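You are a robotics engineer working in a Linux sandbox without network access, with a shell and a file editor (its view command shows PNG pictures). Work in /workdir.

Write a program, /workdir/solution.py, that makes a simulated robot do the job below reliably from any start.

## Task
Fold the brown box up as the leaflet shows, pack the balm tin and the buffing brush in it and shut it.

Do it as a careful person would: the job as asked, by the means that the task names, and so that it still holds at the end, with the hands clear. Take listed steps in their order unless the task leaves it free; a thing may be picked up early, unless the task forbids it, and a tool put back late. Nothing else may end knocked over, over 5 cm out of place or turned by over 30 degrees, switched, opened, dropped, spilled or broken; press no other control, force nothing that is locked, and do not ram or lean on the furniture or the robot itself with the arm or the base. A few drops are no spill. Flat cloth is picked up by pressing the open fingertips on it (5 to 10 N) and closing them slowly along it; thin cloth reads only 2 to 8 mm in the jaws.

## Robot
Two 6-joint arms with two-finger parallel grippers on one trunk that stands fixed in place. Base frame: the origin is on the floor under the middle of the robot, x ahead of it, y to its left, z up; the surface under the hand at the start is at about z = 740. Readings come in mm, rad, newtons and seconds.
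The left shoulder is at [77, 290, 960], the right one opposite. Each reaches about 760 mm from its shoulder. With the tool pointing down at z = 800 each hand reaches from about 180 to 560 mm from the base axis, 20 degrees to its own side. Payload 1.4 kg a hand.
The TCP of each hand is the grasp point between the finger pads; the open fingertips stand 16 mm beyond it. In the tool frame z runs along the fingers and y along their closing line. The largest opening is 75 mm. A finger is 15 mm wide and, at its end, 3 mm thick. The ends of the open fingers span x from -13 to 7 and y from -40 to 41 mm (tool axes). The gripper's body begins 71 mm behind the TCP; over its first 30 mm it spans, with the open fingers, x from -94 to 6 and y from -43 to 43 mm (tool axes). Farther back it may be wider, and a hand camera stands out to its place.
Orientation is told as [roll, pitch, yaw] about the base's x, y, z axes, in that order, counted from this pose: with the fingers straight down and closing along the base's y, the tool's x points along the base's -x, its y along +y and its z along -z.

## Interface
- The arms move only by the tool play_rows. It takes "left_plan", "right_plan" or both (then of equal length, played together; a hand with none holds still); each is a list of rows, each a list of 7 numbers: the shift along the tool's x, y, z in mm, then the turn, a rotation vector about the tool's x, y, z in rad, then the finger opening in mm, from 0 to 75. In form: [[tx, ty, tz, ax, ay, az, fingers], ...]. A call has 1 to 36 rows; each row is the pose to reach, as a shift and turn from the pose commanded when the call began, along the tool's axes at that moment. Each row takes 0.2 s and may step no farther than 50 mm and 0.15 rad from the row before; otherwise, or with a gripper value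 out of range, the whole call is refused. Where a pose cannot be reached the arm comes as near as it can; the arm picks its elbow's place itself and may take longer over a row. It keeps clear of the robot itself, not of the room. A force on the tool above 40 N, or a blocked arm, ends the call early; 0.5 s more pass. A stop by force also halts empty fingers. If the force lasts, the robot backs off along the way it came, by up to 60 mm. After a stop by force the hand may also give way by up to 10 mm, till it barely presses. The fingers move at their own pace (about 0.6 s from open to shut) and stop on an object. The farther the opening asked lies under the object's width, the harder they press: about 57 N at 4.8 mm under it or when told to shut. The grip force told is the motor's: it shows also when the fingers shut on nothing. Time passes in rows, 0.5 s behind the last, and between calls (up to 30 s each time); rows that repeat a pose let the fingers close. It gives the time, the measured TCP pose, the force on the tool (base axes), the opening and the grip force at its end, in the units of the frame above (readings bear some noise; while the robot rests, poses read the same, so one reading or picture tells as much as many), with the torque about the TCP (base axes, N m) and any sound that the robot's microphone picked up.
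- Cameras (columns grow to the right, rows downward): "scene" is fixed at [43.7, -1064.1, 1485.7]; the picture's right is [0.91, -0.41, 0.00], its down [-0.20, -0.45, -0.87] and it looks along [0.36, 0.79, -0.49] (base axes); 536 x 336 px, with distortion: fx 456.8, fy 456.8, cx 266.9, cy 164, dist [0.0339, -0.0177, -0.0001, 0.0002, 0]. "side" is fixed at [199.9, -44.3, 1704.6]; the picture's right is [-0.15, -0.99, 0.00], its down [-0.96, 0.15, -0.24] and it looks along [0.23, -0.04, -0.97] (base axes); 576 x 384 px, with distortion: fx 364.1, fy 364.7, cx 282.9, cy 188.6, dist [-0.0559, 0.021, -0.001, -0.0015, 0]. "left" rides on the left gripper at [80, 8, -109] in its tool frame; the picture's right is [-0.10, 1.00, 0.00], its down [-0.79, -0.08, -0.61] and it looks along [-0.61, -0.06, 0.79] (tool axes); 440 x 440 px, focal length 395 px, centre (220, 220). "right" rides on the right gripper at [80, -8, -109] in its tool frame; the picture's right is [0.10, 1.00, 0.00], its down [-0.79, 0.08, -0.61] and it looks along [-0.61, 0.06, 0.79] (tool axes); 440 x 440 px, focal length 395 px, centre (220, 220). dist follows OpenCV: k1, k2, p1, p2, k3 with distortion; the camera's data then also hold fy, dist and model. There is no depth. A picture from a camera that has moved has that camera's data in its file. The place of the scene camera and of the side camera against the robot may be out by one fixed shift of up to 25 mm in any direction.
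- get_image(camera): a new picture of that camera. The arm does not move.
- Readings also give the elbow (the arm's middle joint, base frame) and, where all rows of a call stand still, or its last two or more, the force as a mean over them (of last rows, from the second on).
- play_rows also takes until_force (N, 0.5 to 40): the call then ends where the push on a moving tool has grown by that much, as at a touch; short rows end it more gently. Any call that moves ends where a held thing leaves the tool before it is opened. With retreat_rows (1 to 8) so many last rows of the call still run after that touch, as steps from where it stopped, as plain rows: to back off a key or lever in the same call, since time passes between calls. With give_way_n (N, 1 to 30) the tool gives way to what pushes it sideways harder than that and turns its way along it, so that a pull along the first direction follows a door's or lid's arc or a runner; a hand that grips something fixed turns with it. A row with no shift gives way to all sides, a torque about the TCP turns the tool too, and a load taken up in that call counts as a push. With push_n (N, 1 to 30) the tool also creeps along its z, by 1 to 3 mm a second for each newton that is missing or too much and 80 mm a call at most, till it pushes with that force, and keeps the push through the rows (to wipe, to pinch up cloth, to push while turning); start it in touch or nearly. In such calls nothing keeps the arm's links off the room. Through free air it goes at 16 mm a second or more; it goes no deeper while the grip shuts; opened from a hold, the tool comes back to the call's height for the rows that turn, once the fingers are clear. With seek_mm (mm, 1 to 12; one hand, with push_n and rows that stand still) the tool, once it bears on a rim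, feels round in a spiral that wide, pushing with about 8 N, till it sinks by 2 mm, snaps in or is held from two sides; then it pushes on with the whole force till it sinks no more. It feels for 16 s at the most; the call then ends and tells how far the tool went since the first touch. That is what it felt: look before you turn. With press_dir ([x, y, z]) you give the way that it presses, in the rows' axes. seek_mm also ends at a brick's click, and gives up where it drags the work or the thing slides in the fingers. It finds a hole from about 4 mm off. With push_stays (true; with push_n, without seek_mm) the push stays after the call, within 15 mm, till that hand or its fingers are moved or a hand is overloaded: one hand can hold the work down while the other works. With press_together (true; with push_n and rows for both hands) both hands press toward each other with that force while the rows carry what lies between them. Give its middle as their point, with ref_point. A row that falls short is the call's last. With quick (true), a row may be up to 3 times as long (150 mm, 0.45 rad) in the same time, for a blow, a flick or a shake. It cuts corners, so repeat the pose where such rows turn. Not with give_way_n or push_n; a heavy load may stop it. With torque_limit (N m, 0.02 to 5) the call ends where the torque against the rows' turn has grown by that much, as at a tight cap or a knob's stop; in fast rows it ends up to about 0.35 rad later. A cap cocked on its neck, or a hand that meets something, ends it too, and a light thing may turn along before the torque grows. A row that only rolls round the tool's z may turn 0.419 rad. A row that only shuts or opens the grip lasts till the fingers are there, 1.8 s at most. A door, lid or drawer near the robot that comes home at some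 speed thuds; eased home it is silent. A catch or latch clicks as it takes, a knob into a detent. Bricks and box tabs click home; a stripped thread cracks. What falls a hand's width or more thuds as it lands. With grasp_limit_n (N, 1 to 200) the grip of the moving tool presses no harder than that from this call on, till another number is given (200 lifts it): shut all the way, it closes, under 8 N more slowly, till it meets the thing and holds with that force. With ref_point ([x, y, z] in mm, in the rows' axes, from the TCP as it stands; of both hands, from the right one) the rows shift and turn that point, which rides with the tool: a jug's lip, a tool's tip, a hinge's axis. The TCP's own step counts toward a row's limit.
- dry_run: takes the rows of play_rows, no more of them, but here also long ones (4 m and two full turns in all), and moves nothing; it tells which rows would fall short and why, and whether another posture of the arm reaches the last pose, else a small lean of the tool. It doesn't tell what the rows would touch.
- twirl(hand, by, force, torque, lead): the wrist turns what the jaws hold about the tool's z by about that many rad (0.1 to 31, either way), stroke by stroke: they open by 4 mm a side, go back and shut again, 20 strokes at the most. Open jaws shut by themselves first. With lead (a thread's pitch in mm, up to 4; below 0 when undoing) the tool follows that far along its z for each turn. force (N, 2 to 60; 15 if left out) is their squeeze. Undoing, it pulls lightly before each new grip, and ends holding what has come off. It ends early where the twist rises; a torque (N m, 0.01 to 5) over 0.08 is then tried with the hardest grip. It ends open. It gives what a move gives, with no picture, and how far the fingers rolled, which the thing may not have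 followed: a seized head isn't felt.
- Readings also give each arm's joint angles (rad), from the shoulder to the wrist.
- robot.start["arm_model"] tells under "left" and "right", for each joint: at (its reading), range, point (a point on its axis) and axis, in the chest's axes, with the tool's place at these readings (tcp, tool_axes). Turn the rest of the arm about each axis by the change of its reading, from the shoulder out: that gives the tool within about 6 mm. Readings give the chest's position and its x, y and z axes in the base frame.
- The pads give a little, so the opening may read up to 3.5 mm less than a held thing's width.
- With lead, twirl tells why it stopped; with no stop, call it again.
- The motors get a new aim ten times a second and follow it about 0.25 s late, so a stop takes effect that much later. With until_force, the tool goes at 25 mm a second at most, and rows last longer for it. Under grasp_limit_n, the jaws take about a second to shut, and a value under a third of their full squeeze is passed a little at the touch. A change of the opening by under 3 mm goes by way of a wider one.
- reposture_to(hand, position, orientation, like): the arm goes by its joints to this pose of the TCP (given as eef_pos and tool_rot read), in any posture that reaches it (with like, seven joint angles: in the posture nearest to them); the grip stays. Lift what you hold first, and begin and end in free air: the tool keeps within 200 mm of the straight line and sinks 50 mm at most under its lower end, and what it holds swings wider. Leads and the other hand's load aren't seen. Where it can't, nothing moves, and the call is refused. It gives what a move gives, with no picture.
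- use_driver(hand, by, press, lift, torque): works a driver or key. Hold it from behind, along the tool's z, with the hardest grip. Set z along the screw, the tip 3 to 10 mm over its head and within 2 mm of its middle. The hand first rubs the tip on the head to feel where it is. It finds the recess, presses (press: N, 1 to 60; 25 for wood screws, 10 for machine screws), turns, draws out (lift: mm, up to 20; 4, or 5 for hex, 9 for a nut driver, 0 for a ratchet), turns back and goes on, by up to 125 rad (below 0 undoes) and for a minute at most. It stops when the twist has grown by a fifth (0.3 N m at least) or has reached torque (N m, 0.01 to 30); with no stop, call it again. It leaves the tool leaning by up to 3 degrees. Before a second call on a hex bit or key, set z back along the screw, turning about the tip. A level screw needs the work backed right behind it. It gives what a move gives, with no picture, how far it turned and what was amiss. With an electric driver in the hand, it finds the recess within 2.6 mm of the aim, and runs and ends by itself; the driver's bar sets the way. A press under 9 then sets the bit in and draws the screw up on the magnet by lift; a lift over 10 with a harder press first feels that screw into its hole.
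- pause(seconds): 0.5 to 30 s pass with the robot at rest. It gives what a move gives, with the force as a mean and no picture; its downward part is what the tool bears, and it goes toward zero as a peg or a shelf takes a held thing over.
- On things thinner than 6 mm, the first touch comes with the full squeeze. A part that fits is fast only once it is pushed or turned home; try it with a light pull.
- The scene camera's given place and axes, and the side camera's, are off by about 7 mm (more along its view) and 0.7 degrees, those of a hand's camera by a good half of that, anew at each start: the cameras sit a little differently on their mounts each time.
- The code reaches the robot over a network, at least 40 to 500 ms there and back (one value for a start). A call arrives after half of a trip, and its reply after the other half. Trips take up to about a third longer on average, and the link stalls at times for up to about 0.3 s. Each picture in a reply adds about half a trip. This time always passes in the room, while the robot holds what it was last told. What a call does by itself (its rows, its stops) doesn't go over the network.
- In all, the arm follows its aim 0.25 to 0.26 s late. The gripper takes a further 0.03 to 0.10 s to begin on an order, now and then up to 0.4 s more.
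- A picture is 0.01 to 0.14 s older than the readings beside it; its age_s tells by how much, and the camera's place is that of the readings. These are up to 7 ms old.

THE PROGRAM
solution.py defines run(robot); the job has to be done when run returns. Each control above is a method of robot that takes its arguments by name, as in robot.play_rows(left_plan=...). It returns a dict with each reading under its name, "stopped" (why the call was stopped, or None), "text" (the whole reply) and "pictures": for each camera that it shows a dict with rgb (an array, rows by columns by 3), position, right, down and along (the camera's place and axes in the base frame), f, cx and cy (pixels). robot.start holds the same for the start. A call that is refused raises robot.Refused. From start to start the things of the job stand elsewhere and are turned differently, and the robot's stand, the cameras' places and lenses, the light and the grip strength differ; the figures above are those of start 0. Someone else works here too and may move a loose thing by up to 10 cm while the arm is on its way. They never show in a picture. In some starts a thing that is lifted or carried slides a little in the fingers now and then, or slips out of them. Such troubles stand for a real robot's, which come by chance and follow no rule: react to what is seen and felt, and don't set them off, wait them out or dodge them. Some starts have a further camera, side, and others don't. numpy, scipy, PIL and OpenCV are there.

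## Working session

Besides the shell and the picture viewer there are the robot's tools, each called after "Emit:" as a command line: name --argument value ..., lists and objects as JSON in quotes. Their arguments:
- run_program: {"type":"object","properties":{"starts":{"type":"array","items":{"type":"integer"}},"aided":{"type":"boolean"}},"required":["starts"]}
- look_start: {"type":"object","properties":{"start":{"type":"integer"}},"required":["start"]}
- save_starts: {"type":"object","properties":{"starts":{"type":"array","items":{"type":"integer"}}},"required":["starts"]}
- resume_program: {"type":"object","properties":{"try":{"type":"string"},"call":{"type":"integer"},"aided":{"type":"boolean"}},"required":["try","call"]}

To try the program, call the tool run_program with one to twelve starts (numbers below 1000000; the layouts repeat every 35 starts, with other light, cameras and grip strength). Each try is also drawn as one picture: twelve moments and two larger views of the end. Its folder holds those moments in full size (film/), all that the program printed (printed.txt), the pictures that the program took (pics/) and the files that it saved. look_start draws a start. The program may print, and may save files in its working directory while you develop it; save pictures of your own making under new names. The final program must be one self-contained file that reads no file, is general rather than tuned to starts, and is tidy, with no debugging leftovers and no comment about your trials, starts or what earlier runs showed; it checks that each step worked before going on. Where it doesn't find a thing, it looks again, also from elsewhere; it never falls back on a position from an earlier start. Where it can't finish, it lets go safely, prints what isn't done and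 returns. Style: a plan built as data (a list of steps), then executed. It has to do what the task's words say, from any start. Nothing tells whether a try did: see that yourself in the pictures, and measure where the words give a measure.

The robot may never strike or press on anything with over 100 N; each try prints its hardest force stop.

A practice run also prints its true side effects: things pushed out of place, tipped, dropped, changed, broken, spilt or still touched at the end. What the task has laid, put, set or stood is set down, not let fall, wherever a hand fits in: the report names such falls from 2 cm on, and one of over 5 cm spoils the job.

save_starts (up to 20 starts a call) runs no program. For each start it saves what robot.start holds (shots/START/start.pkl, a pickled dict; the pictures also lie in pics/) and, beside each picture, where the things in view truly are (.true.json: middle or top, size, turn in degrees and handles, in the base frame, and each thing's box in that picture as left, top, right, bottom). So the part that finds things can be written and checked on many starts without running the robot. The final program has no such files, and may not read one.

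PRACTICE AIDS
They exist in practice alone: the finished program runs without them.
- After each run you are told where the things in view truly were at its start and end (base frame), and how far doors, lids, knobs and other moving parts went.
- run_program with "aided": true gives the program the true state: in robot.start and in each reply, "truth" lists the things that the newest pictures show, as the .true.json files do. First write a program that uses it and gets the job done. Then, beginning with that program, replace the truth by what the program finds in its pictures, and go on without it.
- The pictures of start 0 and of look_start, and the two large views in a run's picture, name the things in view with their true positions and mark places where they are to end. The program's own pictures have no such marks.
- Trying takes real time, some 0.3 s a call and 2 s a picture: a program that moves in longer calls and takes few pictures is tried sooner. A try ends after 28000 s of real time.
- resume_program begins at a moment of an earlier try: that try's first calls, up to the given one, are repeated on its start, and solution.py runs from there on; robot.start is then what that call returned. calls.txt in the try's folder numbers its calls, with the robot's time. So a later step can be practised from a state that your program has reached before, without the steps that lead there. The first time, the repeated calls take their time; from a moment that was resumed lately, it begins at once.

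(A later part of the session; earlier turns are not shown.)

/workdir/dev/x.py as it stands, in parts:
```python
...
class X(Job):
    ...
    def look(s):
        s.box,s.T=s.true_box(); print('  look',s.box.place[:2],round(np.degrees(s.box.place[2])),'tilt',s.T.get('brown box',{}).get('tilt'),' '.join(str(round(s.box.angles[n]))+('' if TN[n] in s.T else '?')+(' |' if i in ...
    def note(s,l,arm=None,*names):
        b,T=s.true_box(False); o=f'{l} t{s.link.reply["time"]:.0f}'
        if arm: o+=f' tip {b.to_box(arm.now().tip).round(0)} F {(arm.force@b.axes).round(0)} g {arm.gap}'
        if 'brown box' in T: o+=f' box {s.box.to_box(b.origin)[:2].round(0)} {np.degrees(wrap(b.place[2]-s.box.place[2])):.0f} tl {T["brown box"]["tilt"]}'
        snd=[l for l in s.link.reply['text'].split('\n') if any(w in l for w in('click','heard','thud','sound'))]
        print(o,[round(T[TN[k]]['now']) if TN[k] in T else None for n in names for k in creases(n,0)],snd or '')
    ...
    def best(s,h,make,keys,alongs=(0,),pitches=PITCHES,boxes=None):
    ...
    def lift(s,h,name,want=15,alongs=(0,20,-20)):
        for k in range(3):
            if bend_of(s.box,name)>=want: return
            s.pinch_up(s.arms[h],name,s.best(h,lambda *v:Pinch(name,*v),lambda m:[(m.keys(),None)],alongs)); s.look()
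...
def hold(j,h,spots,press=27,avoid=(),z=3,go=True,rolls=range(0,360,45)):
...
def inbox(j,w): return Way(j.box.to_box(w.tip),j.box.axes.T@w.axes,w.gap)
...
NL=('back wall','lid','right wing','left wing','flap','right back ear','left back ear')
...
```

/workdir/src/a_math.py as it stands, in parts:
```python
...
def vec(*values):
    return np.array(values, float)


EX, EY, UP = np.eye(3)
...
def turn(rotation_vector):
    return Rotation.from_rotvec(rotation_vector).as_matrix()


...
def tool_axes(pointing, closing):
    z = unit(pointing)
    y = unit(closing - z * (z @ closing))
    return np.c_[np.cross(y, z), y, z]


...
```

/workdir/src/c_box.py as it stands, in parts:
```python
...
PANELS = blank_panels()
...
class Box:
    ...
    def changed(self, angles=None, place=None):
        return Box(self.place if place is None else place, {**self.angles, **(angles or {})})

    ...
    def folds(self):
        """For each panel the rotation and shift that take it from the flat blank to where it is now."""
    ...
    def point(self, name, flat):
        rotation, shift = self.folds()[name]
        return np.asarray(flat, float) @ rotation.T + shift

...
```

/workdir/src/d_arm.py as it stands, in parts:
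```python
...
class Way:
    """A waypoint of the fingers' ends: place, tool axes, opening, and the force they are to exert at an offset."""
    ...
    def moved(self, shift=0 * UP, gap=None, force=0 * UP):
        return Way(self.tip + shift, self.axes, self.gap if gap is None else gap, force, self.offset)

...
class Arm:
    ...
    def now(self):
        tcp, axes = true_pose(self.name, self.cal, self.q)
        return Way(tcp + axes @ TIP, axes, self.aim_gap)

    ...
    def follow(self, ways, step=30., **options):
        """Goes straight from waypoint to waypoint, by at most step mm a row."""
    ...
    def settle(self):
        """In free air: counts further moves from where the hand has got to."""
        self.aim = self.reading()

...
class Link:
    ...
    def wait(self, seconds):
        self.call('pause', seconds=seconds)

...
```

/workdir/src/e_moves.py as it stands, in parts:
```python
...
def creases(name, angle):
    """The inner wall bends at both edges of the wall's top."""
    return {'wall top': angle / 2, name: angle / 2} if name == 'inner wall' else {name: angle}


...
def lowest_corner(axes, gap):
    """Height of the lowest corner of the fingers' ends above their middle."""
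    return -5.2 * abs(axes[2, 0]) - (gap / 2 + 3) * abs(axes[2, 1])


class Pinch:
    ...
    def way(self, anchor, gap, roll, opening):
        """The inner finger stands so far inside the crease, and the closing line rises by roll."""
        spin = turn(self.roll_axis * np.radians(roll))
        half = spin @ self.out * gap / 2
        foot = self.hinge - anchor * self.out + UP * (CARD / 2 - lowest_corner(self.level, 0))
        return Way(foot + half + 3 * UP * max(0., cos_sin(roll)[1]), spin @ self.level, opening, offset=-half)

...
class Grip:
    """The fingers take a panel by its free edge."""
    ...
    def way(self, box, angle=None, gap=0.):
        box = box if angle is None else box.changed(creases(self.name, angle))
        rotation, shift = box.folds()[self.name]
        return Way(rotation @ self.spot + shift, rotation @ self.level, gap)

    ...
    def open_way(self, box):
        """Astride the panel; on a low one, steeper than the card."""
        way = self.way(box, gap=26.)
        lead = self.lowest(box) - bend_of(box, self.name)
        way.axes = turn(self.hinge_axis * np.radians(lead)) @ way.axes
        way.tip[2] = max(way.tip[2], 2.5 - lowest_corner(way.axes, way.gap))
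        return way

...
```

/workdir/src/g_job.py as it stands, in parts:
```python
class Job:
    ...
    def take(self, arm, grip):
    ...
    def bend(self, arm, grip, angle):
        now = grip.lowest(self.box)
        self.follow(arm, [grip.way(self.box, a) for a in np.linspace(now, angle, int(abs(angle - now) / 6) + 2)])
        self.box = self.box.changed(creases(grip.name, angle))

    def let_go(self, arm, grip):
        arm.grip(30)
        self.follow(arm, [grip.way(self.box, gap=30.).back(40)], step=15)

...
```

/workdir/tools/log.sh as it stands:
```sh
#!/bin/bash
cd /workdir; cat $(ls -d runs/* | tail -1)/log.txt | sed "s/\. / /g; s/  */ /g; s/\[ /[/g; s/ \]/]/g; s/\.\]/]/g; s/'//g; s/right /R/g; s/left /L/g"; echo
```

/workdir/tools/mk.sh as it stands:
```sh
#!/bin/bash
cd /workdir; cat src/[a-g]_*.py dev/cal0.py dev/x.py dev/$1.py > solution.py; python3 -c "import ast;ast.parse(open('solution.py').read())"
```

```bash
cd /workdir; cat src/d_arm.py src/e_moves.py src/f_room.py src/g_job.py
```

```text
# ---------------------------------------------------------------- moving the arms


class Way:
    """A waypoint of the fingers' ends: place, tool axes, opening, and the force they are to exert at an offset."""

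    def __init__(self, tip, axes, gap, force=0 * UP, offset=0 * UP):
        self.tip, self.axes, self.gap, self.force, self.offset = tip, axes, gap, force, offset

    def moved(self, shift=0 * UP, gap=None, force=0 * UP):
        return Way(self.tip + shift, self.axes, self.gap if gap is None else gap, force, self.offset)

    def back(self, distance, gap=None):
        return self.moved(-distance * self.axes[:, 2], gap)

    def on(self, box):
        """From the box's axes into the world's."""
        axes = box.axes
        return Way(box.to_world(self.tip), axes @ self.axes, self.gap, axes @ self.force, axes @ self.offset)

    def balls(self, hand):
        balls = tool_balls(hand, self.gap)
        return self.tip + (balls[:, :3] - TIP) @ self.axes.T, balls[:, 3]


class Arm:
    def __init__(self, link, name):
        self.link, self.name = link, name
        self.cal = CAL_MEAN.copy()
        self.aim = self.reading()
        self.aim_gap = min(self.gap, 75.)

    def read(self, what):
        return np.array(self.link.reply[f'{self.name}_{what}'], float)

    def reading(self):
        return self.read('eef_pos'), Rotation.from_euler('xyz', self.read('tool_rot')).as_matrix() @ HAND_DOWN

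    @property
    def gap(self):
        return float(self.read('finger_gap'))

    @property
    def force(self):
        return self.read('contact_force')

    @property
    def q(self):
        return solve(self.name, *self.reading())

    def now(self):
        tcp, axes = true_pose(self.name, self.cal, self.q)
        return Way(tcp + axes @ TIP, axes, self.aim_gap)

    def posture(self, way):
        """The joint angles to ask for, so that the fingers truly get to the waypoint and exert its force."""
        goal = way.tip - way.axes @ TIP
        tcp, axes = goal, way.axes
        for _ in range(3):
            q = solve(self.name, tcp, axes)
            if joint_room(q) < -.05:
                raise Trouble(f'a place is out of the {self.name} arm\'s reach')
            true_tcp, true_axes = true_pose(self.name, self.cal, q)
            tcp, axes = tcp + goal - true_tcp, way.axes @ true_axes.T @ axes
        _, _, points, joint_axes = chain(self.name, q)
        torque = (joint_axes * np.cross(way.tip + way.offset - points, way.force)).sum(1) / 1000
        return np.clip(q + torque * (1 / STIFFNESS + FLEX), Q_LOW + .002, Q_HIGH - .002)

    def play(self, rows, carrying=False, **options):
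        """Runs rows of (TCP, axes, opening). Card that slips from between the fingers ends them only when carrying."""
        while rows:
            part = rows[:36]
            tcp, axes = self.aim
            plan = [[*(axes.T @ (p - tcp)), *turn_vector(axes.T @ r), gap] for p, r, gap in part]
            reply = self.link.call('play_rows', **{self.name + '_plan': np.array(plan, float).tolist()}, **options)
            self.aim, self.aim_gap = part[-1][:2], part[-1][2]
            slipped = re.search(r'row (\d+).*held thing left', reply['stopped'] or '')
            if reply['stopped'] or 'short by' in reply['text']:
                self.aim, self.aim_gap = self.reading(), min(self.gap, 75.)
                if carrying or not slipped:
                    raise Trouble(f'the {self.name} arm stopped: {reply["stopped"] or "out of reach"}')
            rows = rows[int(slipped[1]) - 1 if slipped else 36:]

    def follow(self, ways, step=30., **options):
        """Goes straight from waypoint to waypoint, by at most step mm a row."""
        rows = []
        tcp, axes = self.aim
        for way in ways:
            goal, goal_axes = chain(self.name, self.posture(way))[:2]
            spin = turn_vector(goal_axes @ axes.T)
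            count = int(max(norm(goal - tcp) / step, norm(spin) / .13)) + 1
            rows += [(tcp + (goal - tcp) * t, turn(spin * t) @ axes, way.gap) for t in np.arange(1, count + 1) / count]
            tcp, axes = goal, goal_axes
        self.play(rows, **options)

    def swing(self, postures, gap):
        """Goes from posture to posture by the joints."""
        rows = [(*chain(self.name, postures[0])[:2], gap)]
        for a, b in zip(postures, postures[1:]):
            for count in range(1, 200):
                tcp, axes = chain(self.name, np.linspace(a, b, count + 1))[:2]
                spin = turn_vector(axes[1:] @ np.swapaxes(axes[:-1], 1, 2))
                if norm(np.diff(tcp, axis=0)).max() < 42 and norm(spin).max() < .135:
                    break
            rows += [(p, r, gap) for p, r in zip(tcp[1:], axes[1:])]
        self.play(rows)

    def grip(self, gap, rows=3, **options):
        self.play([(*self.aim, gap)] * rows, **options)

    def settle(self):
        """In free air: counts further moves from where the hand has got to."""
        self.aim = self.reading()

    def land(self, way, press):
        """Sets the fingers down and presses; returns the waypoint that does so."""
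        self.follow([way.moved(14 * UP), way.moved(5 * UP)], step=10)
        self.settle()
        self.follow([way.moved(UP)] + [way.moved(force=-UP * press * k) for k in (.3, .65, 1, 1)])
        way = way.moved(-UP * np.clip((press - self.force[2]) / 3, -3, 3), force=-UP * press)
        self.follow([way])
        return way


class Link:
    """The robot and its latest reply."""

    def __init__(self, robot):
        self.robot, self.reply = robot, robot.start

    def call(self, control, **arguments):
        try:
            self.reply = getattr(self.robot, control)(**arguments)
        except self.robot.Refused as refusal:
            raise Trouble(f'{control} was refused: {refusal}') from None
        return self.reply

    def wait(self, seconds):
        self.call('pause', seconds=seconds)

    def picture(self, camera):
        return self.robot.get_image(camera=camera)['pictures'][camera]


# ---------------------------------------------------------------- how the hands work the card

PITCHES = (0, 10, -10, 20, -20, 30, -30, 40, -40)
ANCHOR_PRESS, PINCH_FORCE = 27., 15.
LOWEST_GRIP = 33.       # degrees: a flatter hand would meet the table


def creases(name, angle):
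    """The inner wall bends at both edges of the wall's top."""
    return {'wall top': angle / 2, name: angle / 2} if name == 'inner wall' else {name: angle}


def bend_of(box, name):
    return sum(box.angles[crease] for crease in creases(name, 0))


def lowest_corner(axes, gap):
    """Height of the lowest corner of the fingers' ends above their middle."""
    return -5.2 * abs(axes[2, 0]) - (gap / 2 + 3) * abs(axes[2, 1])


class Pinch:
    """One finger stands on the card beside the crease; the other squeezes the flap's edge and rolls it up."""

    def __init__(self, name, pitch, flip, along):
        panel = PANELS[name]
        extra = 3.4 if name == 'inner wall' else 0.
        self.out, self.length = panel.outward, panel.length + extra
        self.hinge = panel.hinge - extra * self.out + along * panel.along
        self.level = turn(self.out * np.radians(pitch)) @ tool_axes(-UP, flip * self.out)
        self.roll_axis = panel.along
        self.top = 60. if extra else 45.

    def way(self, anchor, gap, roll, opening):
        """The inner finger stands so far inside the crease, and the closing line rises by roll."""
        spin = turn(self.roll_axis * np.radians(roll))
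        half = spin @ self.out * gap / 2
        foot = self.hinge - anchor * self.out + UP * (CARD / 2 - lowest_corner(self.level, 0))
        return Way(foot + half + 3 * UP * max(0., cos_sin(roll)[1]), spin @ self.level, opening, offset=-half)

    def start(self, angle):
        """Open, with the outer finger just beyond the flap's edge."""
        way = self.way(75 - self.length * cos_sin(angle)[0] - 5, 75, -2.6, 75)
        way.offset = 0 * UP
        return way

    def rolled(self, anchor, angle, begun_at=0.):
        c, s = cos_sin(angle)
        out, up = self.length * c + 1.5 * s + anchor, self.length * s - 1.5 * c - 1.5
        depth = max(0., self.length * cos_sin(begun_at)[1] - 2)
        gap = np.sqrt(max(out ** 2 + up ** 2 - depth ** 2, 1.))
        return self.way(anchor, gap, np.degrees(np.arctan2(up, out) - np.arctan2(depth, gap)), 0)

    def keys(self):
        start, end = self.start(0), self.rolled(25, self.top)
        return [start.moved(35 * UP), start, end.moved(gap=60), end.moved(30 * UP, 75)]


class Grip:
    """The fingers take a panel by its free edge."""

    def __init__(self, name, pitch, flip, along, depth=14.):
        panel = PANELS[name]
        self.name, self.hinge_axis = name, panel.along
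        self.spot = panel.hinge + (panel.length - depth) * panel.outward + along * panel.along
        self.level = turn(UP * np.radians(pitch)) @ tool_axes(-panel.outward, flip * UP)

    def way(self, box, angle=None, gap=0.):
        box = box if angle is None else box.changed(creases(self.name, angle))
        rotation, shift = box.folds()[self.name]
        return Way(rotation @ self.spot + shift, rotation @ self.level, gap)

    def lowest(self, box):
        return max(LOWEST_GRIP, bend_of(box, self.name))

    def open_way(self, box):
        """Astride the panel; on a low one, steeper than the card."""
        way = self.way(box, gap=26.)
        lead = self.lowest(box) - bend_of(box, self.name)
        way.axes = turn(self.hinge_axis * np.radians(lead)) @ way.axes
        way.tip[2] = max(way.tip[2], 2.5 - lowest_corner(way.axes, way.gap))
        return way

    def keys(self, box, top):
        first = self.open_way(box)
        angles = np.linspace(self.lowest(box), top, 4)[1:]
        return ([first.back(35), first] + [self.way(box, angle) for angle in angles]
                + [self.way(box, rest_after(top), 30.).back(40)])


class EarGrip(Grip):
    """The fingers come down on an ear's upper edge."""

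    def __init__(self, name, pitch, flip, along):
        super().__init__(name, 0, flip, 0)
        panel = PANELS[name]
        upward = PANELS[panel.parent].outward
        self.spot = panel.hinge + (28 + along) * panel.outward + 4 * upward
        self.level = turn(UP * np.radians(pitch)) @ tool_axes(-upward, flip * UP)

    def lowest(self, box):
        return box.angles[self.name]


def rest_after(angle):
    """Where a crease springs back to."""
    return .67 * angle - 12


def leanings(tilts):
    """Rotations that lean a hand by the given angles to every side."""
    return [(tilt, turn(about(2, np.radians(azimuth)) @ EY * np.radians(tilt)))
            for tilt in tilts for azimuth in (range(0, 360, 30) if tilt else [0])]


def roll_over_ways(box, pitch, flip, along):
    """One finger scoops the front up and drives the inner wall over; the other then follows outside."""
    level = turn(EY * np.radians(pitch)) @ tool_axes(-UP, flip * EY)
    bend = bend_of(box, 'inner wall')
    ways = []
    for front, over, reach, tilt, gap in (
            (0, bend, 56, 45, 0), (0, bend, 34, 45, 0), (10, 30, 30, 45, 0), (25, 35, 28, 40, 0), (45, 38, 28, 30, 0),
            (65, 40, 28, 20, 0), (88, 42, 28, 10, 0), (92, 60, 28, 0, 0), (92, 80, 28, 0, 0), (92, 80, 28, 0, 46),
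            (92, 100, 27, 0, 46), (92, 125, 26, 0, 46)):
        touch = box.changed({'front wall': front, **creases('inner wall', over)}).point(
            'inner wall', (along, -121.3 - reach, 0))
        axes = turn(EX * np.radians(tilt)) @ level
        tip = touch - (gap / 2 + 2) * EY - UP * lowest_corner(axes, 0)
        if front == 0:
            tip[2] = 2.5 - lowest_corner(axes, 0)
        ways.append(Way(tip, axes, gap))
    return ways


class Room:
    def clearance(self, centres, radii):
        return (centres[..., 2] - radii - TABLE).min(-1)


class Job:
    def __init__(self, robot):
        self.link = Link(robot)
        self.arms = {name: Arm(self.link, name) for name in SIDE}
        self.room = Room()
        self.box = None

    def other(self, arm):
        return self.arms['left' if arm.name == 'right' else 'right']

    def clearances(self, arm, q, gap):
        """For postures [n, 6]: the room to things, to the robot's body and to the other arm."""
        centres, radii, points = arm_balls(arm.name, q, gap)
        things = self.room.clearance(centres, radii)
        if self.box is not None:
            card = self.box.to_world(self.box.cloud())
            things = np.minimum(things, mutual_room(centres, radii, card, np.full(len(card), 2.)))
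        other = self.other(arm)
        rival = mutual_room(centres, radii, *arm_balls(other.name, other.q, other.gap)[:2])
        return np.c_[things, body_room(centres, radii, points), rival], centres[:, -1]

    def travel(self, arm, way):
        """Takes a free hand to a waypoint, over whatever lies between."""
        start, goal = arm.q, arm.posture(way)
        gap = max(way.gap, arm.gap)
        ends, end_tips = self.clearances(arm, np.array([start, goal]), gap)
        for up, out in sorted(itertools.product((0, 30, 60, 100, 150, 210), (0, 50, 100, -50)),
                              key=lambda lift: lift[0] + 1.5 * abs(lift[1])):
            high = [raised(start, up, out), raised(goal, up, out)]
            for vias in ([], high[:1], high[1:], high) if up or out else ([],):
                postures = [start, *vias, goal]
                if vias and joint_room(np.array(vias)).min() < 0:
                    continue
                q = np.vstack([np.linspace(a, b, int(np.abs(b - a).max() / .06) + 2)
                               for a, b in zip(postures, postures[1:])])
                room, tips = self.clearances(arm, q, gap)
                away = norm(tips[:, None] - end_tips)
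                wanted = np.minimum((ends - 3 + .2 * away[..., None] * vec(1, 0, .3)).min(1), vec(22, 0, 14))
                if (room >= wanted).all():
                    arm.swing(postures, way.gap)
                    arm.settle()
                    return
        raise Trouble(f'no free way for the {arm.name} hand')

    def park(self, arm):
        self.travel(arm, Way(vec(270, 460 * SIDE[arm.name], 930), HAND_DOWN, 75.))

    def follow(self, arm, ways, step=30., **options):
        arm.follow([way.on(self.box) for way in ways], step, **options)

    def pinch_up(self, arm, name, pinch):
        begun_at = bend_of(self.box, name)
        start = pinch.start(begun_at)
        self.travel(arm, start.moved(35 * UP).on(self.box))
        landed = arm.land(start.on(self.box), ANCHOR_PRESS)
        slack = self.box.to_box(landed.tip) - start.tip
        arm.grip(0, 2, grasp_limit_n=PINCH_FORCE)
        c, s = cos_sin(begun_at)
        anchor = arm.gap - pinch.length * c - 1.5 * s
        slack += pinch.out * ((start.tip - pinch.way(anchor, arm.gap, -2.6, 0).tip) @ pinch.out)
        self.note('closed', arm, name)
        ways = [pinch.rolled(anchor, angle, begun_at) for angle in np.arange(begun_at + 2.5, pinch.top + 1, 2.5)]
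        self.follow(arm, [way.moved(slack, force=-ANCHOR_PRESS * UP - 2 * pinch.out) for way in ways])
        self.note('rolled', arm, name)
        self.link.wait(2)
        self.note('held', arm, name)
        clear = ways[-1].moved(slack + 4 * (UP + pinch.out), 75.)
        self.follow(arm, [clear] * 2, grasp_limit_n=200)
        self.follow(arm, [clear.moved(30 * UP)])

    def take(self, arm, grip):
        way = grip.open_way(self.box)
        self.travel(arm, way.back(35).on(self.box))
        self.follow(arm, [way.back(22)], step=8)
        arm.settle()
        self.follow(arm, [way], step=6)
        arm.grip(0)
        self.note('taken', arm, grip.name)

    def bend(self, arm, grip, angle):
        now = grip.lowest(self.box)
        self.follow(arm, [grip.way(self.box, a) for a in np.linspace(now, angle, int(abs(angle - now) / 6) + 2)])
        self.box = self.box.changed(creases(grip.name, angle))

    def let_go(self, arm, grip):
        arm.grip(30)
        self.follow(arm, [grip.way(self.box, gap=30.).back(40)], step=15)

    def crease(self, arm, grip, top, seconds):
        self.bend(arm, grip, top)
        self.link.wait(seconds)
        self.note('top', arm, grip.name)
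        self.bend(arm, grip, rest_after(top))
        self.let_go(arm, grip)
```

```bash
cd /workdir; cat dev/cal0.py dev/x.py dev/e40.py
```

```text
CAL={'left':np.array([5.6, -2.1, -8.01, 7.21, 17.03, -17.25, 3.31, 0.98, 0.41, 1.74, -0.27, -2.44, -0.0, 0.12, 0.8, 5.67, 7.7, -0.0, 0.49, 0.47, 0.11, 9.57, -1.5, -0.14]),'right':np.array([-6.42, 4.86, 1.9, -0.69, -24.37, 22.03, 5.31, 0.37, -6.71, -6.3, -1.21, -1.83, -0.0, 0.21, -0.17, 9.96, 19.25, -0.0, -0.35, -2.32, 1.02, -4.67, -8.48, -0.16])}
BOX0=([439.99, -100.94, 740.0],-2.5833723906422996)
import pickle, builtins, traceback
np.set_printoptions(precision=2,suppress=True,linewidth=200)
_LOG=[]
def print(*a): _LOG.append(' '.join(str(x) for x in a))
TN={n:'brown box '+{'flap':'lid flap','right wing':'right lid wing','left wing':'left lid wing'}.get(n,n) for n in PANELS if n!='base' and 'tab' not in n}
ORDER=['right side','left side','right front ear','left front ear','right back ear','left back ear','front wall','wall top','inner wall','back wall','lid','right wing','left wing','flap']
class X(Job):
    def __init__(s,robot):
        super().__init__(robot)
        for h in SIDE: s.arms[h].cal=CAL[h]
        s.cams=('side','scene'); s.rival=True
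    def truth(s):
        T={t['name']:t for t in s.link.reply.get('truth',[])}
        return T
    def true_box(s,full=True):
        T=s.truth()
        if full and any(n not in T for n in list(TN.values())+['brown box']):
            for c in s.cams+('right','left'):
                T.update({t['name']:t for t in s.link.robot.get_image(camera=c)['truth']})
                if all(n in T for n in list(TN.values())+['brown box']): break
            s.link.wait(.5); T.update(s.truth())
        b=T.get('brown box'); old=s.box or Box((0,0,0))
        return old.changed({n:T[k]['now'] for n,k in TN.items() if k in T},(*b['centre'][:2],np.radians(b['yaw'])) if b else None),T
    def look(s):
        s.box,s.T=s.true_box(); print('  look',s.box.place[:2],round(np.degrees(s.box.place[2])),'tilt',s.T.get('brown box',{}).get('tilt'),' '.join(str(round(s.box.angles[n]))+('' if TN[n] in s.T else '?')+(' |' if i in(1,5,8,10) else '') for i,n in enumerate(ORDER)))
    def note(s,l,arm=None,*names):
        b,T=s.true_box(False); o=f'{l} t{s.link.reply["time"]:.0f}'
        if arm: o+=f' tip {b.to_box(arm.now().tip).round(0)} F {(arm.force@b.axes).round(0)} g {arm.gap}'
        if 'brown box' in T: o+=f' box {s.box.to_box(b.origin)[:2].round(0)} {np.degrees(wrap(b.place[2]-s.box.place[2])):.0f} tl {T["brown box"]["tilt"]}'
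        snd=[l for l in s.link.reply['text'].split('\n') if any(w in l for w in('click','heard','thud','sound'))]
        print(o,[round(T[TN[k]]['now']) if TN[k] in T else None for n in names for k in creases(n,0)],snd or '')
    def score(s,h,ways,box=None):
        box=box or s.box; W=[w.on(box) for w in ways]
        q=solve_tip(h,np.array([w.tip for w in W]),np.array([w.axes for w in W])); m=joint_room(q).min()
        if m<0: return m
        B=arm_balls(h,q,max(w.gap for w in ways)); o=s.other(s.arms[h])
        return min(m,body_room(*B).min()/100+.05,(mutual_room(*B[:2],*arm_balls(o.name,o.q,o.gap)[:2]).min()-10)/100 if s.rival else 1)
    def best(s,h,make,keys,alongs=(0,),pitches=PITCHES,boxes=None):
        o=[]
        for p in pitches:
            for f in(1,-1):
                for a in alongs:
                    m=make(p,f,a); o.append((min([.1]+[s.score(h,k,b) for k,b in keys(m)])-abs(p)*1e-3-abs(a)*1e-4,p,f,a,m))
        r=max(o,key=lambda x:x[0]); print('best',h,np.round(r[:4],2))
        if r[0]<-.03: raise Trouble('infeasible')
        return r[-1]
    def lift(s,h,name,want=15,alongs=(0,20,-20)):
        for k in range(3):
            if bend_of(s.box,name)>=want: return
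            s.pinch_up(s.arms[h],name,s.best(h,lambda *v:Pinch(name,*v),lambda m:[(m.keys(),None)],alongs)); s.look()
    def fold(s,h,name,top,wait=8,alongs=(0,20,-20)):
        s.lift(h,name); g=s.best(h,lambda *v:Grip(name,*v),lambda m:[(m.keys(s.box,top),None)],alongs)
        s.take(s.arms[h],g); s.crease(s.arms[h],g,top,wait); s.look()
    def slide(s,arm,grip,place):
        w=grip.way(s.box); goal=s.box.changed(place=place); d=place[2]-s.box.place[2]
        p0,p1=s.box.to_world(w.tip),goal.to_world(w.tip); n=int(max(abs(d)/.08,norm(p1-p0)/15))+1
        arm.follow([Way(p0+(p1-p0)*k,about(2,s.box.place[2]+d*k)@w.axes,0) for k in np.linspace(0,1,n+1)[1:]]); s.box=goal
    def carry(s,h,name,xy,yaw,angle=None,alongs=(0,20,-20)):
        arm=s.arms[h]; place=vec(*xy,s.box.place[2]+wrap(np.radians(yaw)-s.box.place[2])); angle=angle or bend_of(s.box,name)
        def keys(m): return [([m.open_way(s.box).back(35),m.open_way(s.box)],None)]+[([m.way(s.box,angle)],s.box.changed(place=s.box.place+(place-s.box.place)*k)) for k in np.linspace(0,1,9)]+[([m.way(s.box,angle).back(40)],s.box.changed(place=place))]
        g=s.best(h,lambda *v:Grip(name,*v),keys,alongs); s.take(arm,g); s.bend(arm,g,angle); s.slide(arm,g,place); s.note('slid',arm,name); s.let_go(arm,g); s.look()
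def run(robot):
    j=X(robot); j.store=[]
    try: main(j,j.arms['left'],j.arms['right'])
    except Exception as e: print(repr(e),[(f.name,f.lineno) for f in traceback.extract_tb(e.__traceback__)],[l for l in j.link.reply['text'].split('\n') if 'short' in l]); builtins.print('ERR')
    open('log.txt','w').write('\n'.join(_LOG)); pickle.dump(j.store,open('store.pkl','wb'))
def hold(j,h,spots,press=27,avoid=(),z=3,go=True,rolls=range(0,360,45)):
    o=[]; w0=j.other(j.arms[h]).name; j.rival=False; card=j.box.cloud(); card=card[card[:,2]>8]
    W=[w.on(j.box) for w in avoid]; AB=arm_balls(w0,solve_tip(w0,np.array([w.tip for w in W]),np.array([w.axes for w in W])),46)[:2]
    for xy in spots:
      for tilt,lean in leanings((0,15,30,40,50)):
        for roll in rolls:
            axes=lean@about(2,np.radians(roll))@HAND_DOWN; w=Way(vec(*xy,z-lowest_corner(axes,0)),axes,0.); B=w.balls(h)
            low=min((B[0][:-2,2]-B[1][:-2]).min(),mutual_room(*B,card,np.full(len(card),2.)) if z<10 else 99)
            if low<4: continue
            s=j.score(h,[w,w.back(40)])
            if s<0: continue
            v=w.on(j.box); m=np.nanmin(mutual_room(*AB,*arm_balls(h,solve_tip(h,v.tip,v.axes),0)[:2]))
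            o.append((min(.1,s,(m-15)/200)-tilt*1e-3,tilt,roll,m,low,*xy,w))
    r=max(o,key=lambda x:x[0]); print('hold',np.round(r[:-1],2)); w=r[-1]; arm=j.arms[h]; j.rival=True
    if not go: return w
    j.travel(arm,w.moved(50*UP).on(j.box)); arm.land(w.on(j.box),press); j.note('holding',arm); return w
def ear(j,h,name,top=145):
    g=j.best(h,lambda *v:EarGrip(name,*v),lambda m:[(m.keys(j.box,top),None)],(0,),(0,10,-10))
    j.take(j.arms[h],g); j.crease(j.arms[h],g,top,3); j.box=j.true_box(False)[0]; j.note('ear',None,name,PANELS[name].parent)
EARS=('right back ear','left back ear','right front ear','left front ear')
def inbox(j,w): return Way(j.box.to_box(w.tip),j.box.axes.T@w.axes,w.gap)
NF=('front wall','inner wall','right side','left side','right front ear','left front ear')
def pinch2(j,arm,name,pinch,N=24,P=13):
    begun_at=bend_of(j.box,name); start=pinch.start(begun_at)
    j.travel(arm,start.moved(35*UP).on(j.box)); j.follow(arm,[start.moved(14*UP),start.moved(5*UP)],step=10); arm.settle()
    j.follow(arm,[start.moved(UP),start.moved(force=-UP*10)]); j.note('touch',arm,name)
    def push(): return dict(push_n=N,press_dir=list(arm.aim[1].T@-UP))
    arm.grip(75,8,**push()); j.note('pushed',arm,name); print(j.link.reply['text'][:0],arm.aim[0]-arm.reading()[0],[l for l in j.link.reply['text'].split('\n') if ':' not in l or 'push' in l])
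    arm.grip(0,2,grasp_limit_n=P,**push()); j.note('closed',arm,name)
    c,s=cos_sin(begun_at); anchor=arm.gap-pinch.length*c-1.5*s
    w0=pinch.way(anchor,arm.gap,-2.6,0); slack=start.tip-w0.tip
    ways=[pinch.rolled(anchor,a,begun_at).moved(slack,force=-10*UP-2*pinch.out) for a in np.arange(begun_at+2.5,pinch.top+1,2.5)]
    j.follow(arm,ways,**push()); j.note('rolled',arm,name)
    j.link.wait(2); j.note('held',arm,name)
    arm.settle(); clear=inbox(j,arm.now()).moved(10*UP+4*pinch.out,75.)
    j.follow(arm,[clear]*2,grasp_limit_n=200); j.follow(arm,[clear.moved(30*UP)]); arm.settle()
X.pinch_up=pinch2
NL=('back wall','lid','right wing','left wing','flap','right back ear','left back ear')
def shoehorn(j,h):
    def mk(p,f,a):
        axes=turn(EX*np.radians(15))@about(2,np.radians(p))@tool_axes(-UP,EX); 
        if axes[1,0]<0: axes=axes@about(2,np.pi)
        return Way(vec(a,-65,47-lowest_corner(axes,0)),axes,0.)
    w=j.best(h,mk,lambda m:[([m,m.back(40)],None)]); arm=j.arms[h]
    j.travel(arm,w.moved(30*UP).on(j.box)); j.follow(arm,[w.moved(14*UP),w.moved(5*UP)],step=10); arm.settle()
    j.follow(arm,[w,w.moved(force=-10*UP)]); arm.grip(0,8,push_n=18,press_dir=list(arm.aim[1].T@-UP)); j.note('horn',arm,*NL); return w
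def lid_ways(box,p,f,a):
    level=turn(EY*np.radians(p))@tool_axes(-UP,f*EY); W=[]
    b0,l0=box.angles['back wall'],box.angles['lid']
    for back,lid,d,tilt in((b0,l0,150,50),(b0,l0,122,50),(25,15,120,50),(45,20,118,45),(70,22,115,25),(88,25,112,10),(90,40,110,0),(90,55,105,0),(90,65,100,0),(90,72,100,0),(90,78,100,0),(90,83,100,0),(90,90,100,0)):
        axes=turn(-EX*np.radians(tilt))@level; touch=box.changed({'back wall':back,'lid':lid}).point('lid',(a,114.6+d,0))
        tip=touch+2*EY-UP*lowest_corner(axes,0)
        if back==b0: tip[2]=max(tip[2]-12,2.5-lowest_corner(axes,0))
        W.append(Way(tip,axes,0))
    return W
def main(j,L,R):
    j.look()
    j.fold('right','flap',147,10)
    shoehorn(j,'left'); j.look()
    def keys(m): return [m.open_way(j.box).back(35),m.open_way(j.box)]+[m.way(j.box.changed({'back wall':b,'lid':b*.6})) for b in(10,20,32)]
    g=j.best('right',lambda *v:Grip('flap',*v),lambda m:[(keys(m),None)]); j.take(R,g)
    for b in(10,20,32):
        j.follow(R,[g.way(j.box.changed({'back wall':b,'lid':b*.6}))],step=8); j.note(f'b{b}',R,*NL)
    j.link.wait(2); j.box=j.box.changed({'back wall':12,'lid':3}); j.follow(R,[g.way(j.box)],step=8); j.let_go(R,g); j.look()
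    W=j.best('right',lambda *v:lid_ways(j.box,*v),lambda m:[(m,None)])
    j.travel(R,W[0].moved(40*UP).on(j.box)); j.follow(R,[W[0].moved(6*UP)],step=10); R.settle()
    for k,w in enumerate(W[:-1]):
        j.follow(R,[w],step=12); j.note(f'w{k} {w.tip[1:].round()}',R,*NL)
    L.settle(); j.follow(L,[inbox(j,L.now()).moved(vec(0,-6,12)),inbox(j,L.now()).moved(vec(0,-50,40))]); j.note('L off',R,*NL)
    j.follow(R,[W[-1],W[-1].moved(force=-10*UP)],step=5); j.note('down',R,*NL); j.link.wait(3)
    j.follow(R,[W[-1].moved(40*UP)],step=8); j.note('off',R,*NL); j.link.wait(10); j.look(); j.link.wait(30); j.look()
```

Emit:
resume_program --try "048_start0" --call 336 --aided true

```text
start 0: the program ran to its end; ended at 644 s after 58 calls; force stops 0; side effects: kit box roll is still touched; picture: runs/049_start0/film.png
truly, at the start (base frame, mm): brown box middle [440.0, -101.0, 741.0], turned -148.0 degrees; balm tin middle [366.0, 123.0, 752.0], turned 37.0 degrees; brown box inside top [441.0, -103.0, 743.0], turned -148.0 degrees; buffing brush middle [637.0, 54.0, 754.0], turned 19.0 degrees; brown box right side middle [344.0, -161.0, 741.0], turned to 0.0 degrees (shut 90.0, open 0.0); brown box right front ear middle [294.0, -81.0, 741.0], turned to -0.0 degrees (shut 90.0, open 0.0); brown box inner wall middle [364.0, 19.0, 741.0], turned to 0.0 degrees (shut 90.0, open 0.0); brown box wall top middle [377.0, -1.0, 741.0], turned to -0.0 degrees (shut 90.0, open 0.0); brown box right back ear middle [394.0, -240.0, 741.0], turned to 0.0 degrees (shut 90.0, open 0.0); brown box front wall middle [391.0, -22.0, 741.0], turned to -0.0 degrees (shut 90.0, open 0.0); brown box left front ear middle [485.0, 39.0, 741.0], turned to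 -0.0 degrees (shut 90.0, open 0.0); brown box back wall middle [490.0, -180.0, 741.0], turned to -0.0 degrees (shut 90.0, open 0.0); brown box right lid wing middle [450.0, -312.0, 741.0], turned to 0.0 degrees (shut 90.0, open 0.0); brown box lid middle [536.0, -255.0, 741.0], turned to 0.0 degrees (shut 90.0, open 0.0); brown box left side middle [536.0, -41.0, 741.0], turned to 0.0 degrees (shut 90.0, open 0.0); brown box left back ear middle [585.0, -120.0, 741.0], turned to 0.0 degrees (shut 90.0, open 0.0)
truly, at the end (base frame, mm): brown box middle [437.0, -74.0, 741.0], turned 171.0 degrees; balm tin middle [366.0, 123.0, 752.0], turned 37.0 degrees; brown box inside top [437.0, -75.0, 743.0], turned 171.0 degrees; buffing brush middle [637.0, 54.0, 754.0], turned 19.0 degrees; brown box wall top middle [448.0, -6.0, 785.0], turned to 80.9 degrees (shut 90.0, open 0.0); brown box inner wall middle [447.0, -10.0, 764.0], turned to 98.1 degrees (shut 90.0, open 0.0); brown box front wall middle [448.0, -3.0, 763.0], turned to 89.6 degrees (shut 90.0, open 0.0); brown box lid flap middle [402.0, -309.0, 798.0], turned to 85.9 degrees (shut 90.0, open 0.0); brown box lid middle [411.0, -250.0, 762.0], turned to 17.5 degrees (shut 90.0, open 0.0); brown box right side middle [347.0, -60.0, 763.0], turned to 88.7 degrees (shut 90.0, open 0.0); brown box left side middle [528.0, -88.0, 763.0], turned to 88.7 degrees (shut 90.0, open 0.0); brown box right lid wing middle [318.0, -234.0, 776.0], turned to 64.9 degrees (shut 90.0, open 0.0); brown box left lid wing middle [504.0, -262.0, 776.0], turned to 64.3 degrees (shut 90.0, open 0.0); brown box right back ear middle [358.0, -138.0, 763.0], turned to 74.0 degrees (shut 90.0, open 0.0); brown box left back ear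 middle [495.0, -161.0, 763.0], turned to 67.0 degrees (shut 90.0, open 0.0); brown box back wall middle [423.0, -166.0, 742.0], turned to -0.0 degrees (shut 90.0, open 0.0)
truly, parts that move: brown box right side turns from 90 (shut) to 0 (open) degrees: 0 at the start, 0 to 88.8 on the way, 88.7 at the end; brown box right front ear turns from 90 (shut) to 0 (open) degrees: -0 at the start, -0 to -0 on the way, -0 at the end; brown box inner wall turns from 90 (shut) to 0 (open) degrees: 0 at the start, 0 to 98.1 on the way, 98.1 at the end; brown box wall top turns from 90 (shut) to 0 (open) degrees: -0 at the start, -0 to 80.9 on the way, 80.9 at the end; brown box right back ear turns from 90 (shut) to 0 (open) degrees: 0 at the start, 0 to 74.1 on the way, 74 at the end; brown box front wall turns from 90 (shut) to 0 (open) degrees: -0 at the start, -0 to 90.6 on the way, 89.6 at the end; brown box left front ear turns from 90 (shut) to 0 (open) degrees: -0 at the start, -0 to 89.6 on the way, 89.6 at the end; brown box back wall turns from 90 (shut) to 0 (open) degrees: -0 at the start, -0.2 to 9.8 on the way, -0 at the end
ERR
```

```bash
cd /workdir; tools/log.sh; ls runs | tail -3
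```

```text
 look [435 -59] 173 tilt 0 89 92 | 0? 90 74 66 | 89 81 98 | 0 0 | 65 64 0?
best R[0.1 0 -1 0]
touch t558 tip [-1 252 1] F [-1 -1 14] g 74.3 box [0 0] 0 tl 0 [1] 
pushed t560 tip [0 253 -0] F [-1 -1 25] g 74.3 box [0 0] 0 tl 0 [1] 
 [-1.2 0.1 -4.31] []
closed t566 tip [0 249 0] F [-0 2 23] g 67.0 box [-0 3] 0 tl 0 [1] 
rolled t571 tip [3 244 12] F [-3 -2 25] g 58.4 box [-0 3] 0 tl 0 [50] 
held t574 tip [3 245 12] F [-3 -2 24] g 58.6 box [-0 3] 0 tl 0 [50] 
 look [435 -62] 173 tilt 0 89 92 | 0? 90? 74 66 | 89 81 98 | 0 0 | 65 64 24
best R[0.1 0 1 0]
taken t586 tip [1 268 15] F [-1 2 0] g 2.2 box [-1 -1] 0 tl 0 [32] 
top t601 tip [-1 228 16] F [2 2 2] g 1.8 box [0 0] 1 tl 0 [146] 
 look [438 -69] 172 tilt 0 89 92 | 0? 90? 74 66 | 89 81 98 | 0 0 | 65 64 87
best L[0.1 0 1 0]
horn t618 tip [4 -65 44] F [2 -4 19] g 0.1 box [0 0] 0 tl 0 [0, 0, 65, 64, 87, 74, 66] 
 look [438 -69] 172 tilt 0 89 92 | 0? 90? 74 66 | 91 81 98 | 0 0 | 65 64 87
best R[0.04 -10 1 0]
taken t626 tip [-2 249 23] F [5 0 2] g 2.0 box [0 0] 0 tl 0 [87] 
b10 t628 tip [-1 237 63] F [-3 1 -3] g 2.0 box [-0 1] 0 tl 0 [6, 8, 65, 64, 88, 74, 66] 
b20 t630 tip [-2 215 105] F [3 5 -1] g 2.0 box [-0 2] 0 tl 2 [10, 20, 65, 64, 88, 74, 66] 
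b32 t632 tip [-2 170 138] F [3 5 -1] g 2.0 box [-0 3] 0 tl 1 [10, 46, 65, 64, 82, 74, 67] 
 look [437 -74] 171 tilt 0 89 89 | 0? 90? 74 67 | 90 81 98 | 0 18 | 65 64 86
best R[-0.14 -10 -1 0]
Trouble(infeasible) [(run, 787), (main, 854), (best, 768)] []
047_start0
048_start0
049_start0
```

View /workdir/runs/049_start0/film.png

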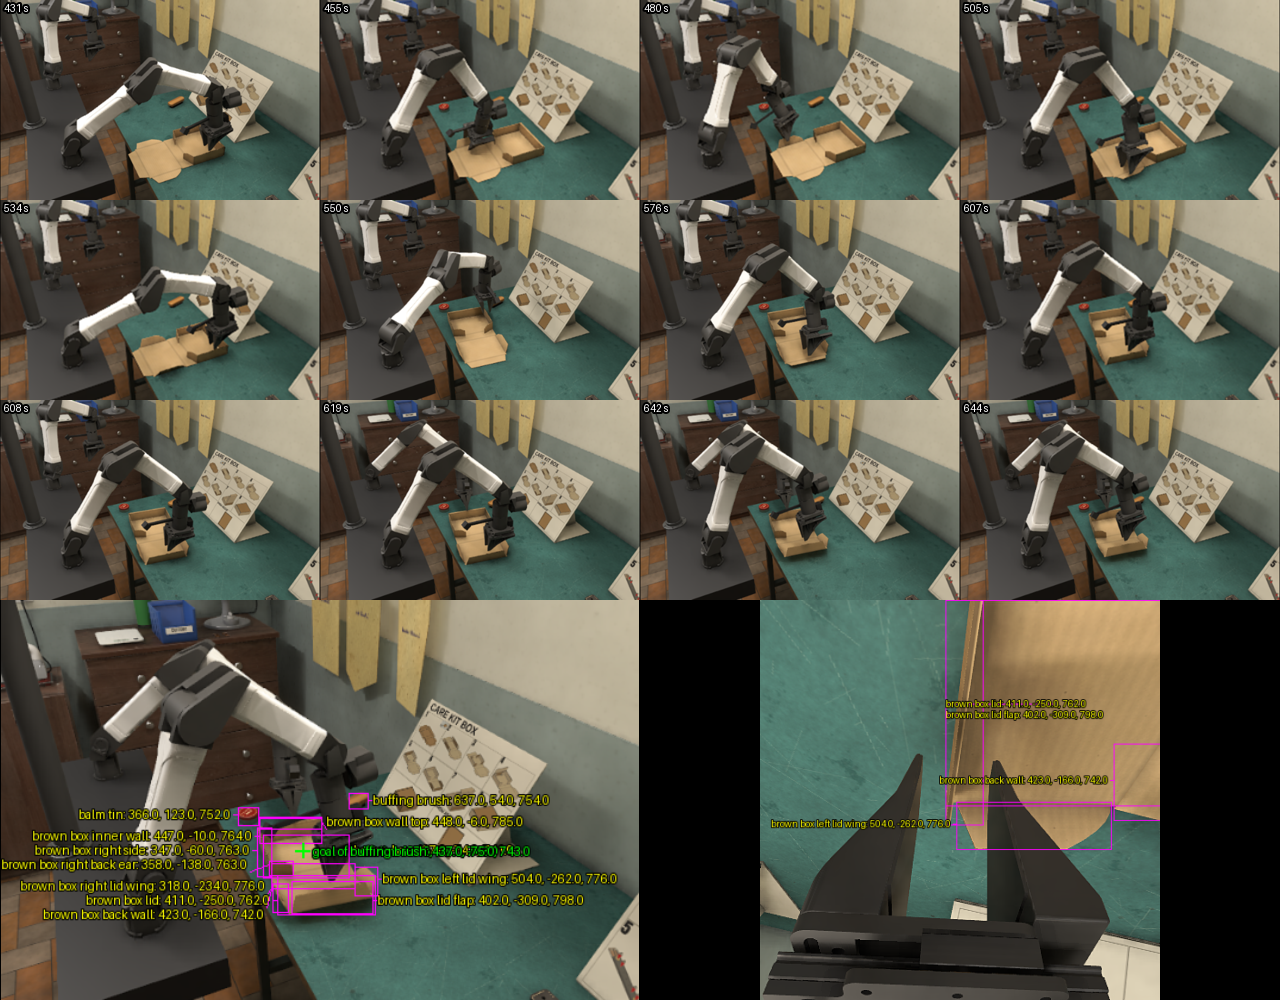

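```bash
cd /workdir; sed -n '336,396p' runs/049_start0/calls.txt | cut -c1-60 | awk 'NR%1==0' | tr '\n' ';' | cut -c1-2500; echo; cat dev/e34.py; echo; cat dev/e37.py; echo; cat dev/e39.py
```

```text
336 549.5 s pause;337 549.7 s get_image;338 550.0 s get_image;339 550.2 s get_image;340 550.5 s get_image;341 551.8 s pause;342 555.4 s play_rows;343 557.0 s play_rows;344 558.1 s play_rows;345 560.4 s play_rows;346 566.3 s play_rows;347 570.8 s play_rows;348 573.5 s pause;349 574.6 s play_rows;350 575.5 s play_rows;351 575.7 s get_image;352 576.0 s get_image;353 576.3 s get_image;354 576.5 s get_image;355 577.8 s pause;356 581.5 s play_rows;357 582.6 s play_rows;358 584.1 s play_rows;359 585.6 s play_rows;360 590.5 s play_rows;361 601.2 s pause;362 604.3 s play_rows;363 605.8 s play_rows;364 607.1 s play_rows;365 607.3 s get_image;366 607.6 s get_image;367 607.9 s get_image;368 608.2 s get_image;369 609.5 s pause;370 613.5 s play_rows;371 614.8 s play_rows;372 615.9 s play_rows;373 618.2 s play_rows;374 618.4 s get_image;375 618.6 s get_image;376 618.9 s get_image;377 619.2 s get_image;378 620.5 s pause;379 621.9 s play_rows;380 623.0 s play_rows;381 624.8 s play_rows;382 626.2 s play_rows;383 628.2 s play_rows;384 630.2 s play_rows;385 632.5 s play_rows;386 635.1 s pause;387 638.5 s play_rows;388 640.4 s play_rows;389 641.6 s play_rows;390 641.9 s get_image;391 642.1 s get_image;392 642.4 s get_image;393 642.7 s get_image;394 644.0 s pause;

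DY=0
def main(j,L,R):
    j.box=j.true_box(False)[0]; R.aim_gap=0
    level=turn(EY*np.radians(-10))@tool_axes(-UP,EY)
    def at(front,a,b,reach,tilt,gap,fy=0,fz=0):
        touch=j.box.changed({'front wall':front,'wall top':a,'inner wall':b}).point('inner wall',(0,-121.3-reach,0))
        axes=turn(EX*np.radians(tilt))@level
        tip=touch-(gap/2+2)*axes[:,1]-UP*lowest_corner(axes,0)
        if front==0: tip[2]=2.5-lowest_corner(axes,0)
        return Way(tip,axes,gap,vec(0,fy,fz))
    W=[at(0,7,14,56,45,0),at(0,7,14,34,45,0),at(10,11,20,30,45,0),at(25,15,25,26,40,0),at(45,16,26,22,30,0,1),at(65,17,27,17,20,0,2),at(86,17,27,15,10,30,2),at(86,30,33,14,5,30,1,-7),at(85,50,38,14,5,30,0,-11),
       at(85,70,42,14,5,28,-1,-12),at(86,90,45,14,5,26,-1,-12),at(87,90,50,22,0,30,0,-4),at(88,90,58,30,0,30,0,-2)]
    W+=[Way(vec(0,y,z),level,g) for y,z,g in((-64,18,22),(-66,19,17),(-67,20,13),(-68,20,10),(-68,18,9),(-68,15,9))]
    for k,w in enumerate(W):
        j.follow(R,[w.moved(DY*EY,force=w.force)]*2,step=6)
        if k>8: j.note(f'w{k} {w.tip[1:].round()}',R,*NF)
    print(R.read('grip_force'))
    R.grip(30); j.note('open',R,*NF); j.link.wait(5); j.note('wait',R,*NF)

def main(j,L,R):
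    j.box=j.true_box(False)[0]; R.aim_gap=0; L.aim_gap=0
    R.grip(0,4,grasp_limit_n=10); j.note('light',R,*NF); print(R.read('grip_force'))
    w=inbox(j,L.now()); w=Way(vec(-55,-65,51),w.axes,0)
    for f in(8,16,22,28,33):
        j.follow(L,[w.moved(-min(f/8,3)*UP,force=-f*UP)]*2,step=5); j.note(f'f{f}',L,*NF); print(R.gap,R.read('grip_force'))
    cv2.imwrite('a.png',j.link.picture('right')['rgb'][...,::-1]); cv2.imwrite('b.png',j.link.picture('left')['rgb'][...,::-1])
    R.grip(0,4,grasp_limit_n=200); j.note('hard',R,*NF)
    j.follow(L,[w.moved(20*UP)]); j.note('up',L,*NF)
    R.grip(30); j.note('open',R,*NF); j.link.wait(5); j.note('wait',R,*NF)

def main(j,L,R):
    j.look(); X.pinch_up=pinch2
    j.fold('right','right wing',115,3); j.fold('right','left wing',115,3)
    j.carry('right','left side',(420,-60),175,90)
    j.fold('right','flap',147,10)
```

```bash
cd /workdir; cat >> dev/x.py <<'EOF'

def flatten_ways(box,g,top=147):
    """the upper finger stays on the flap, the hand stands up and opens; then presses"""
    panel=PANELS[g.name]; w=g.way(box,top); rot=box.changed(creases(g.name,top)).folds()[g.name][0]
    n=-rot[:,2]; spot=w.tip+1.5*n; W=[]
    for e,gap in((10,7),(22,13),(37,23),(52,32)):
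        axes=turn(-panel.along*np.radians(e))@w.axes; y=axes[:,1]*np.sign(axes[:,1]@n)
        W.append(Way(spot-y*gap/2,axes,gap,offset=y*gap/2))
    last=W[-1]
    return W+[last.moved(-6*UP,force=-8*UP),last.moved(-9*UP,force=-18*UP)]
def lid_ways(box,p,f,a,e=45):
    axes=turn(-EX*np.radians(90-e))@turn(EY*np.radians(p))@tool_axes(-UP,f*EY); W=[]
    b0,l0=box.angles['back wall'],box.angles['lid']
    for k,(back,lid,d) in enumerate(((b0,l0,150),(b0,l0,120),(15,20,120),(35,22,118),(55,25,115),(75,28,112),(88,32,110),(90,45,108),(90,55,105),(90,65,102),(90,72,100),(90,78,100),(90,83,100),(90,90,100))):
        touch=box.changed({'back wall':back,'lid':lid}).point('lid',(a,114.6+d,0)); th=np.radians(back+lid)
        tip=touch+3*vec(0,np.sin(th),-np.cos(th))
        if k<2: tip[2]=max(tip[2]-18,2.5-lowest_corner(axes,0))
        W.append(Way(tip,axes,0))
    return W
EOF
cat > dev/e41.py <<'EOF'
def main(j,L,R):
    j.look()
    j.lift('right','flap'); g=j.best('right',lambda *v:Grip('flap',*v),lambda m:[(m.keys(j.box,147),None)])
    j.take(R,g); j.bend(R,g,147); j.note('top',R,'flap')
    W=flatten_ways(j.box,g)
    for k,w in enumerate(W): j.follow(R,[w]*2,step=6); j.note(f'f{k}',R,'flap')
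    j.link.wait(5); j.note('held',R,'flap')
    w=W[-1]; j.follow(R,[w.moved(vec(0,10,18)),w.moved(vec(0,25,35)),w.moved(vec(0,30,65))],step=6); R.settle(); j.look()
    f=j.box.angles['flap']
    def keys(m): return [m.open_way(j.box).back(35),m.open_way(j.box)]+[m.way(j.box.changed({'lid':b})) for b in(15,30,48)]
    g=j.best('right',lambda *v:Grip('flap',*v),lambda m:[(keys(m),None)])
    hold(j,'left',[(0,30),(30,30),(-30,30),(0,0),(30,0),(-30,0)],avoid=keys(g)); j.look()
    j.take(R,g)
    for b in(15,30,48):
        j.follow(R,[g.way(j.box.changed({'lid':b}))],step=8); j.note(f'b{b}',R,*NL)
    j.link.wait(2); j.box=j.box.changed({'lid':20}); j.follow(R,[g.way(j.box)],step=8); j.let_go(R,g); R.settle()
    L.settle(); j.follow(L,[inbox(j,L.now()).moved(60*UP)]); L.settle(); j.look()
EOF
tools/mk.sh e41
```

```text
(no output)
```

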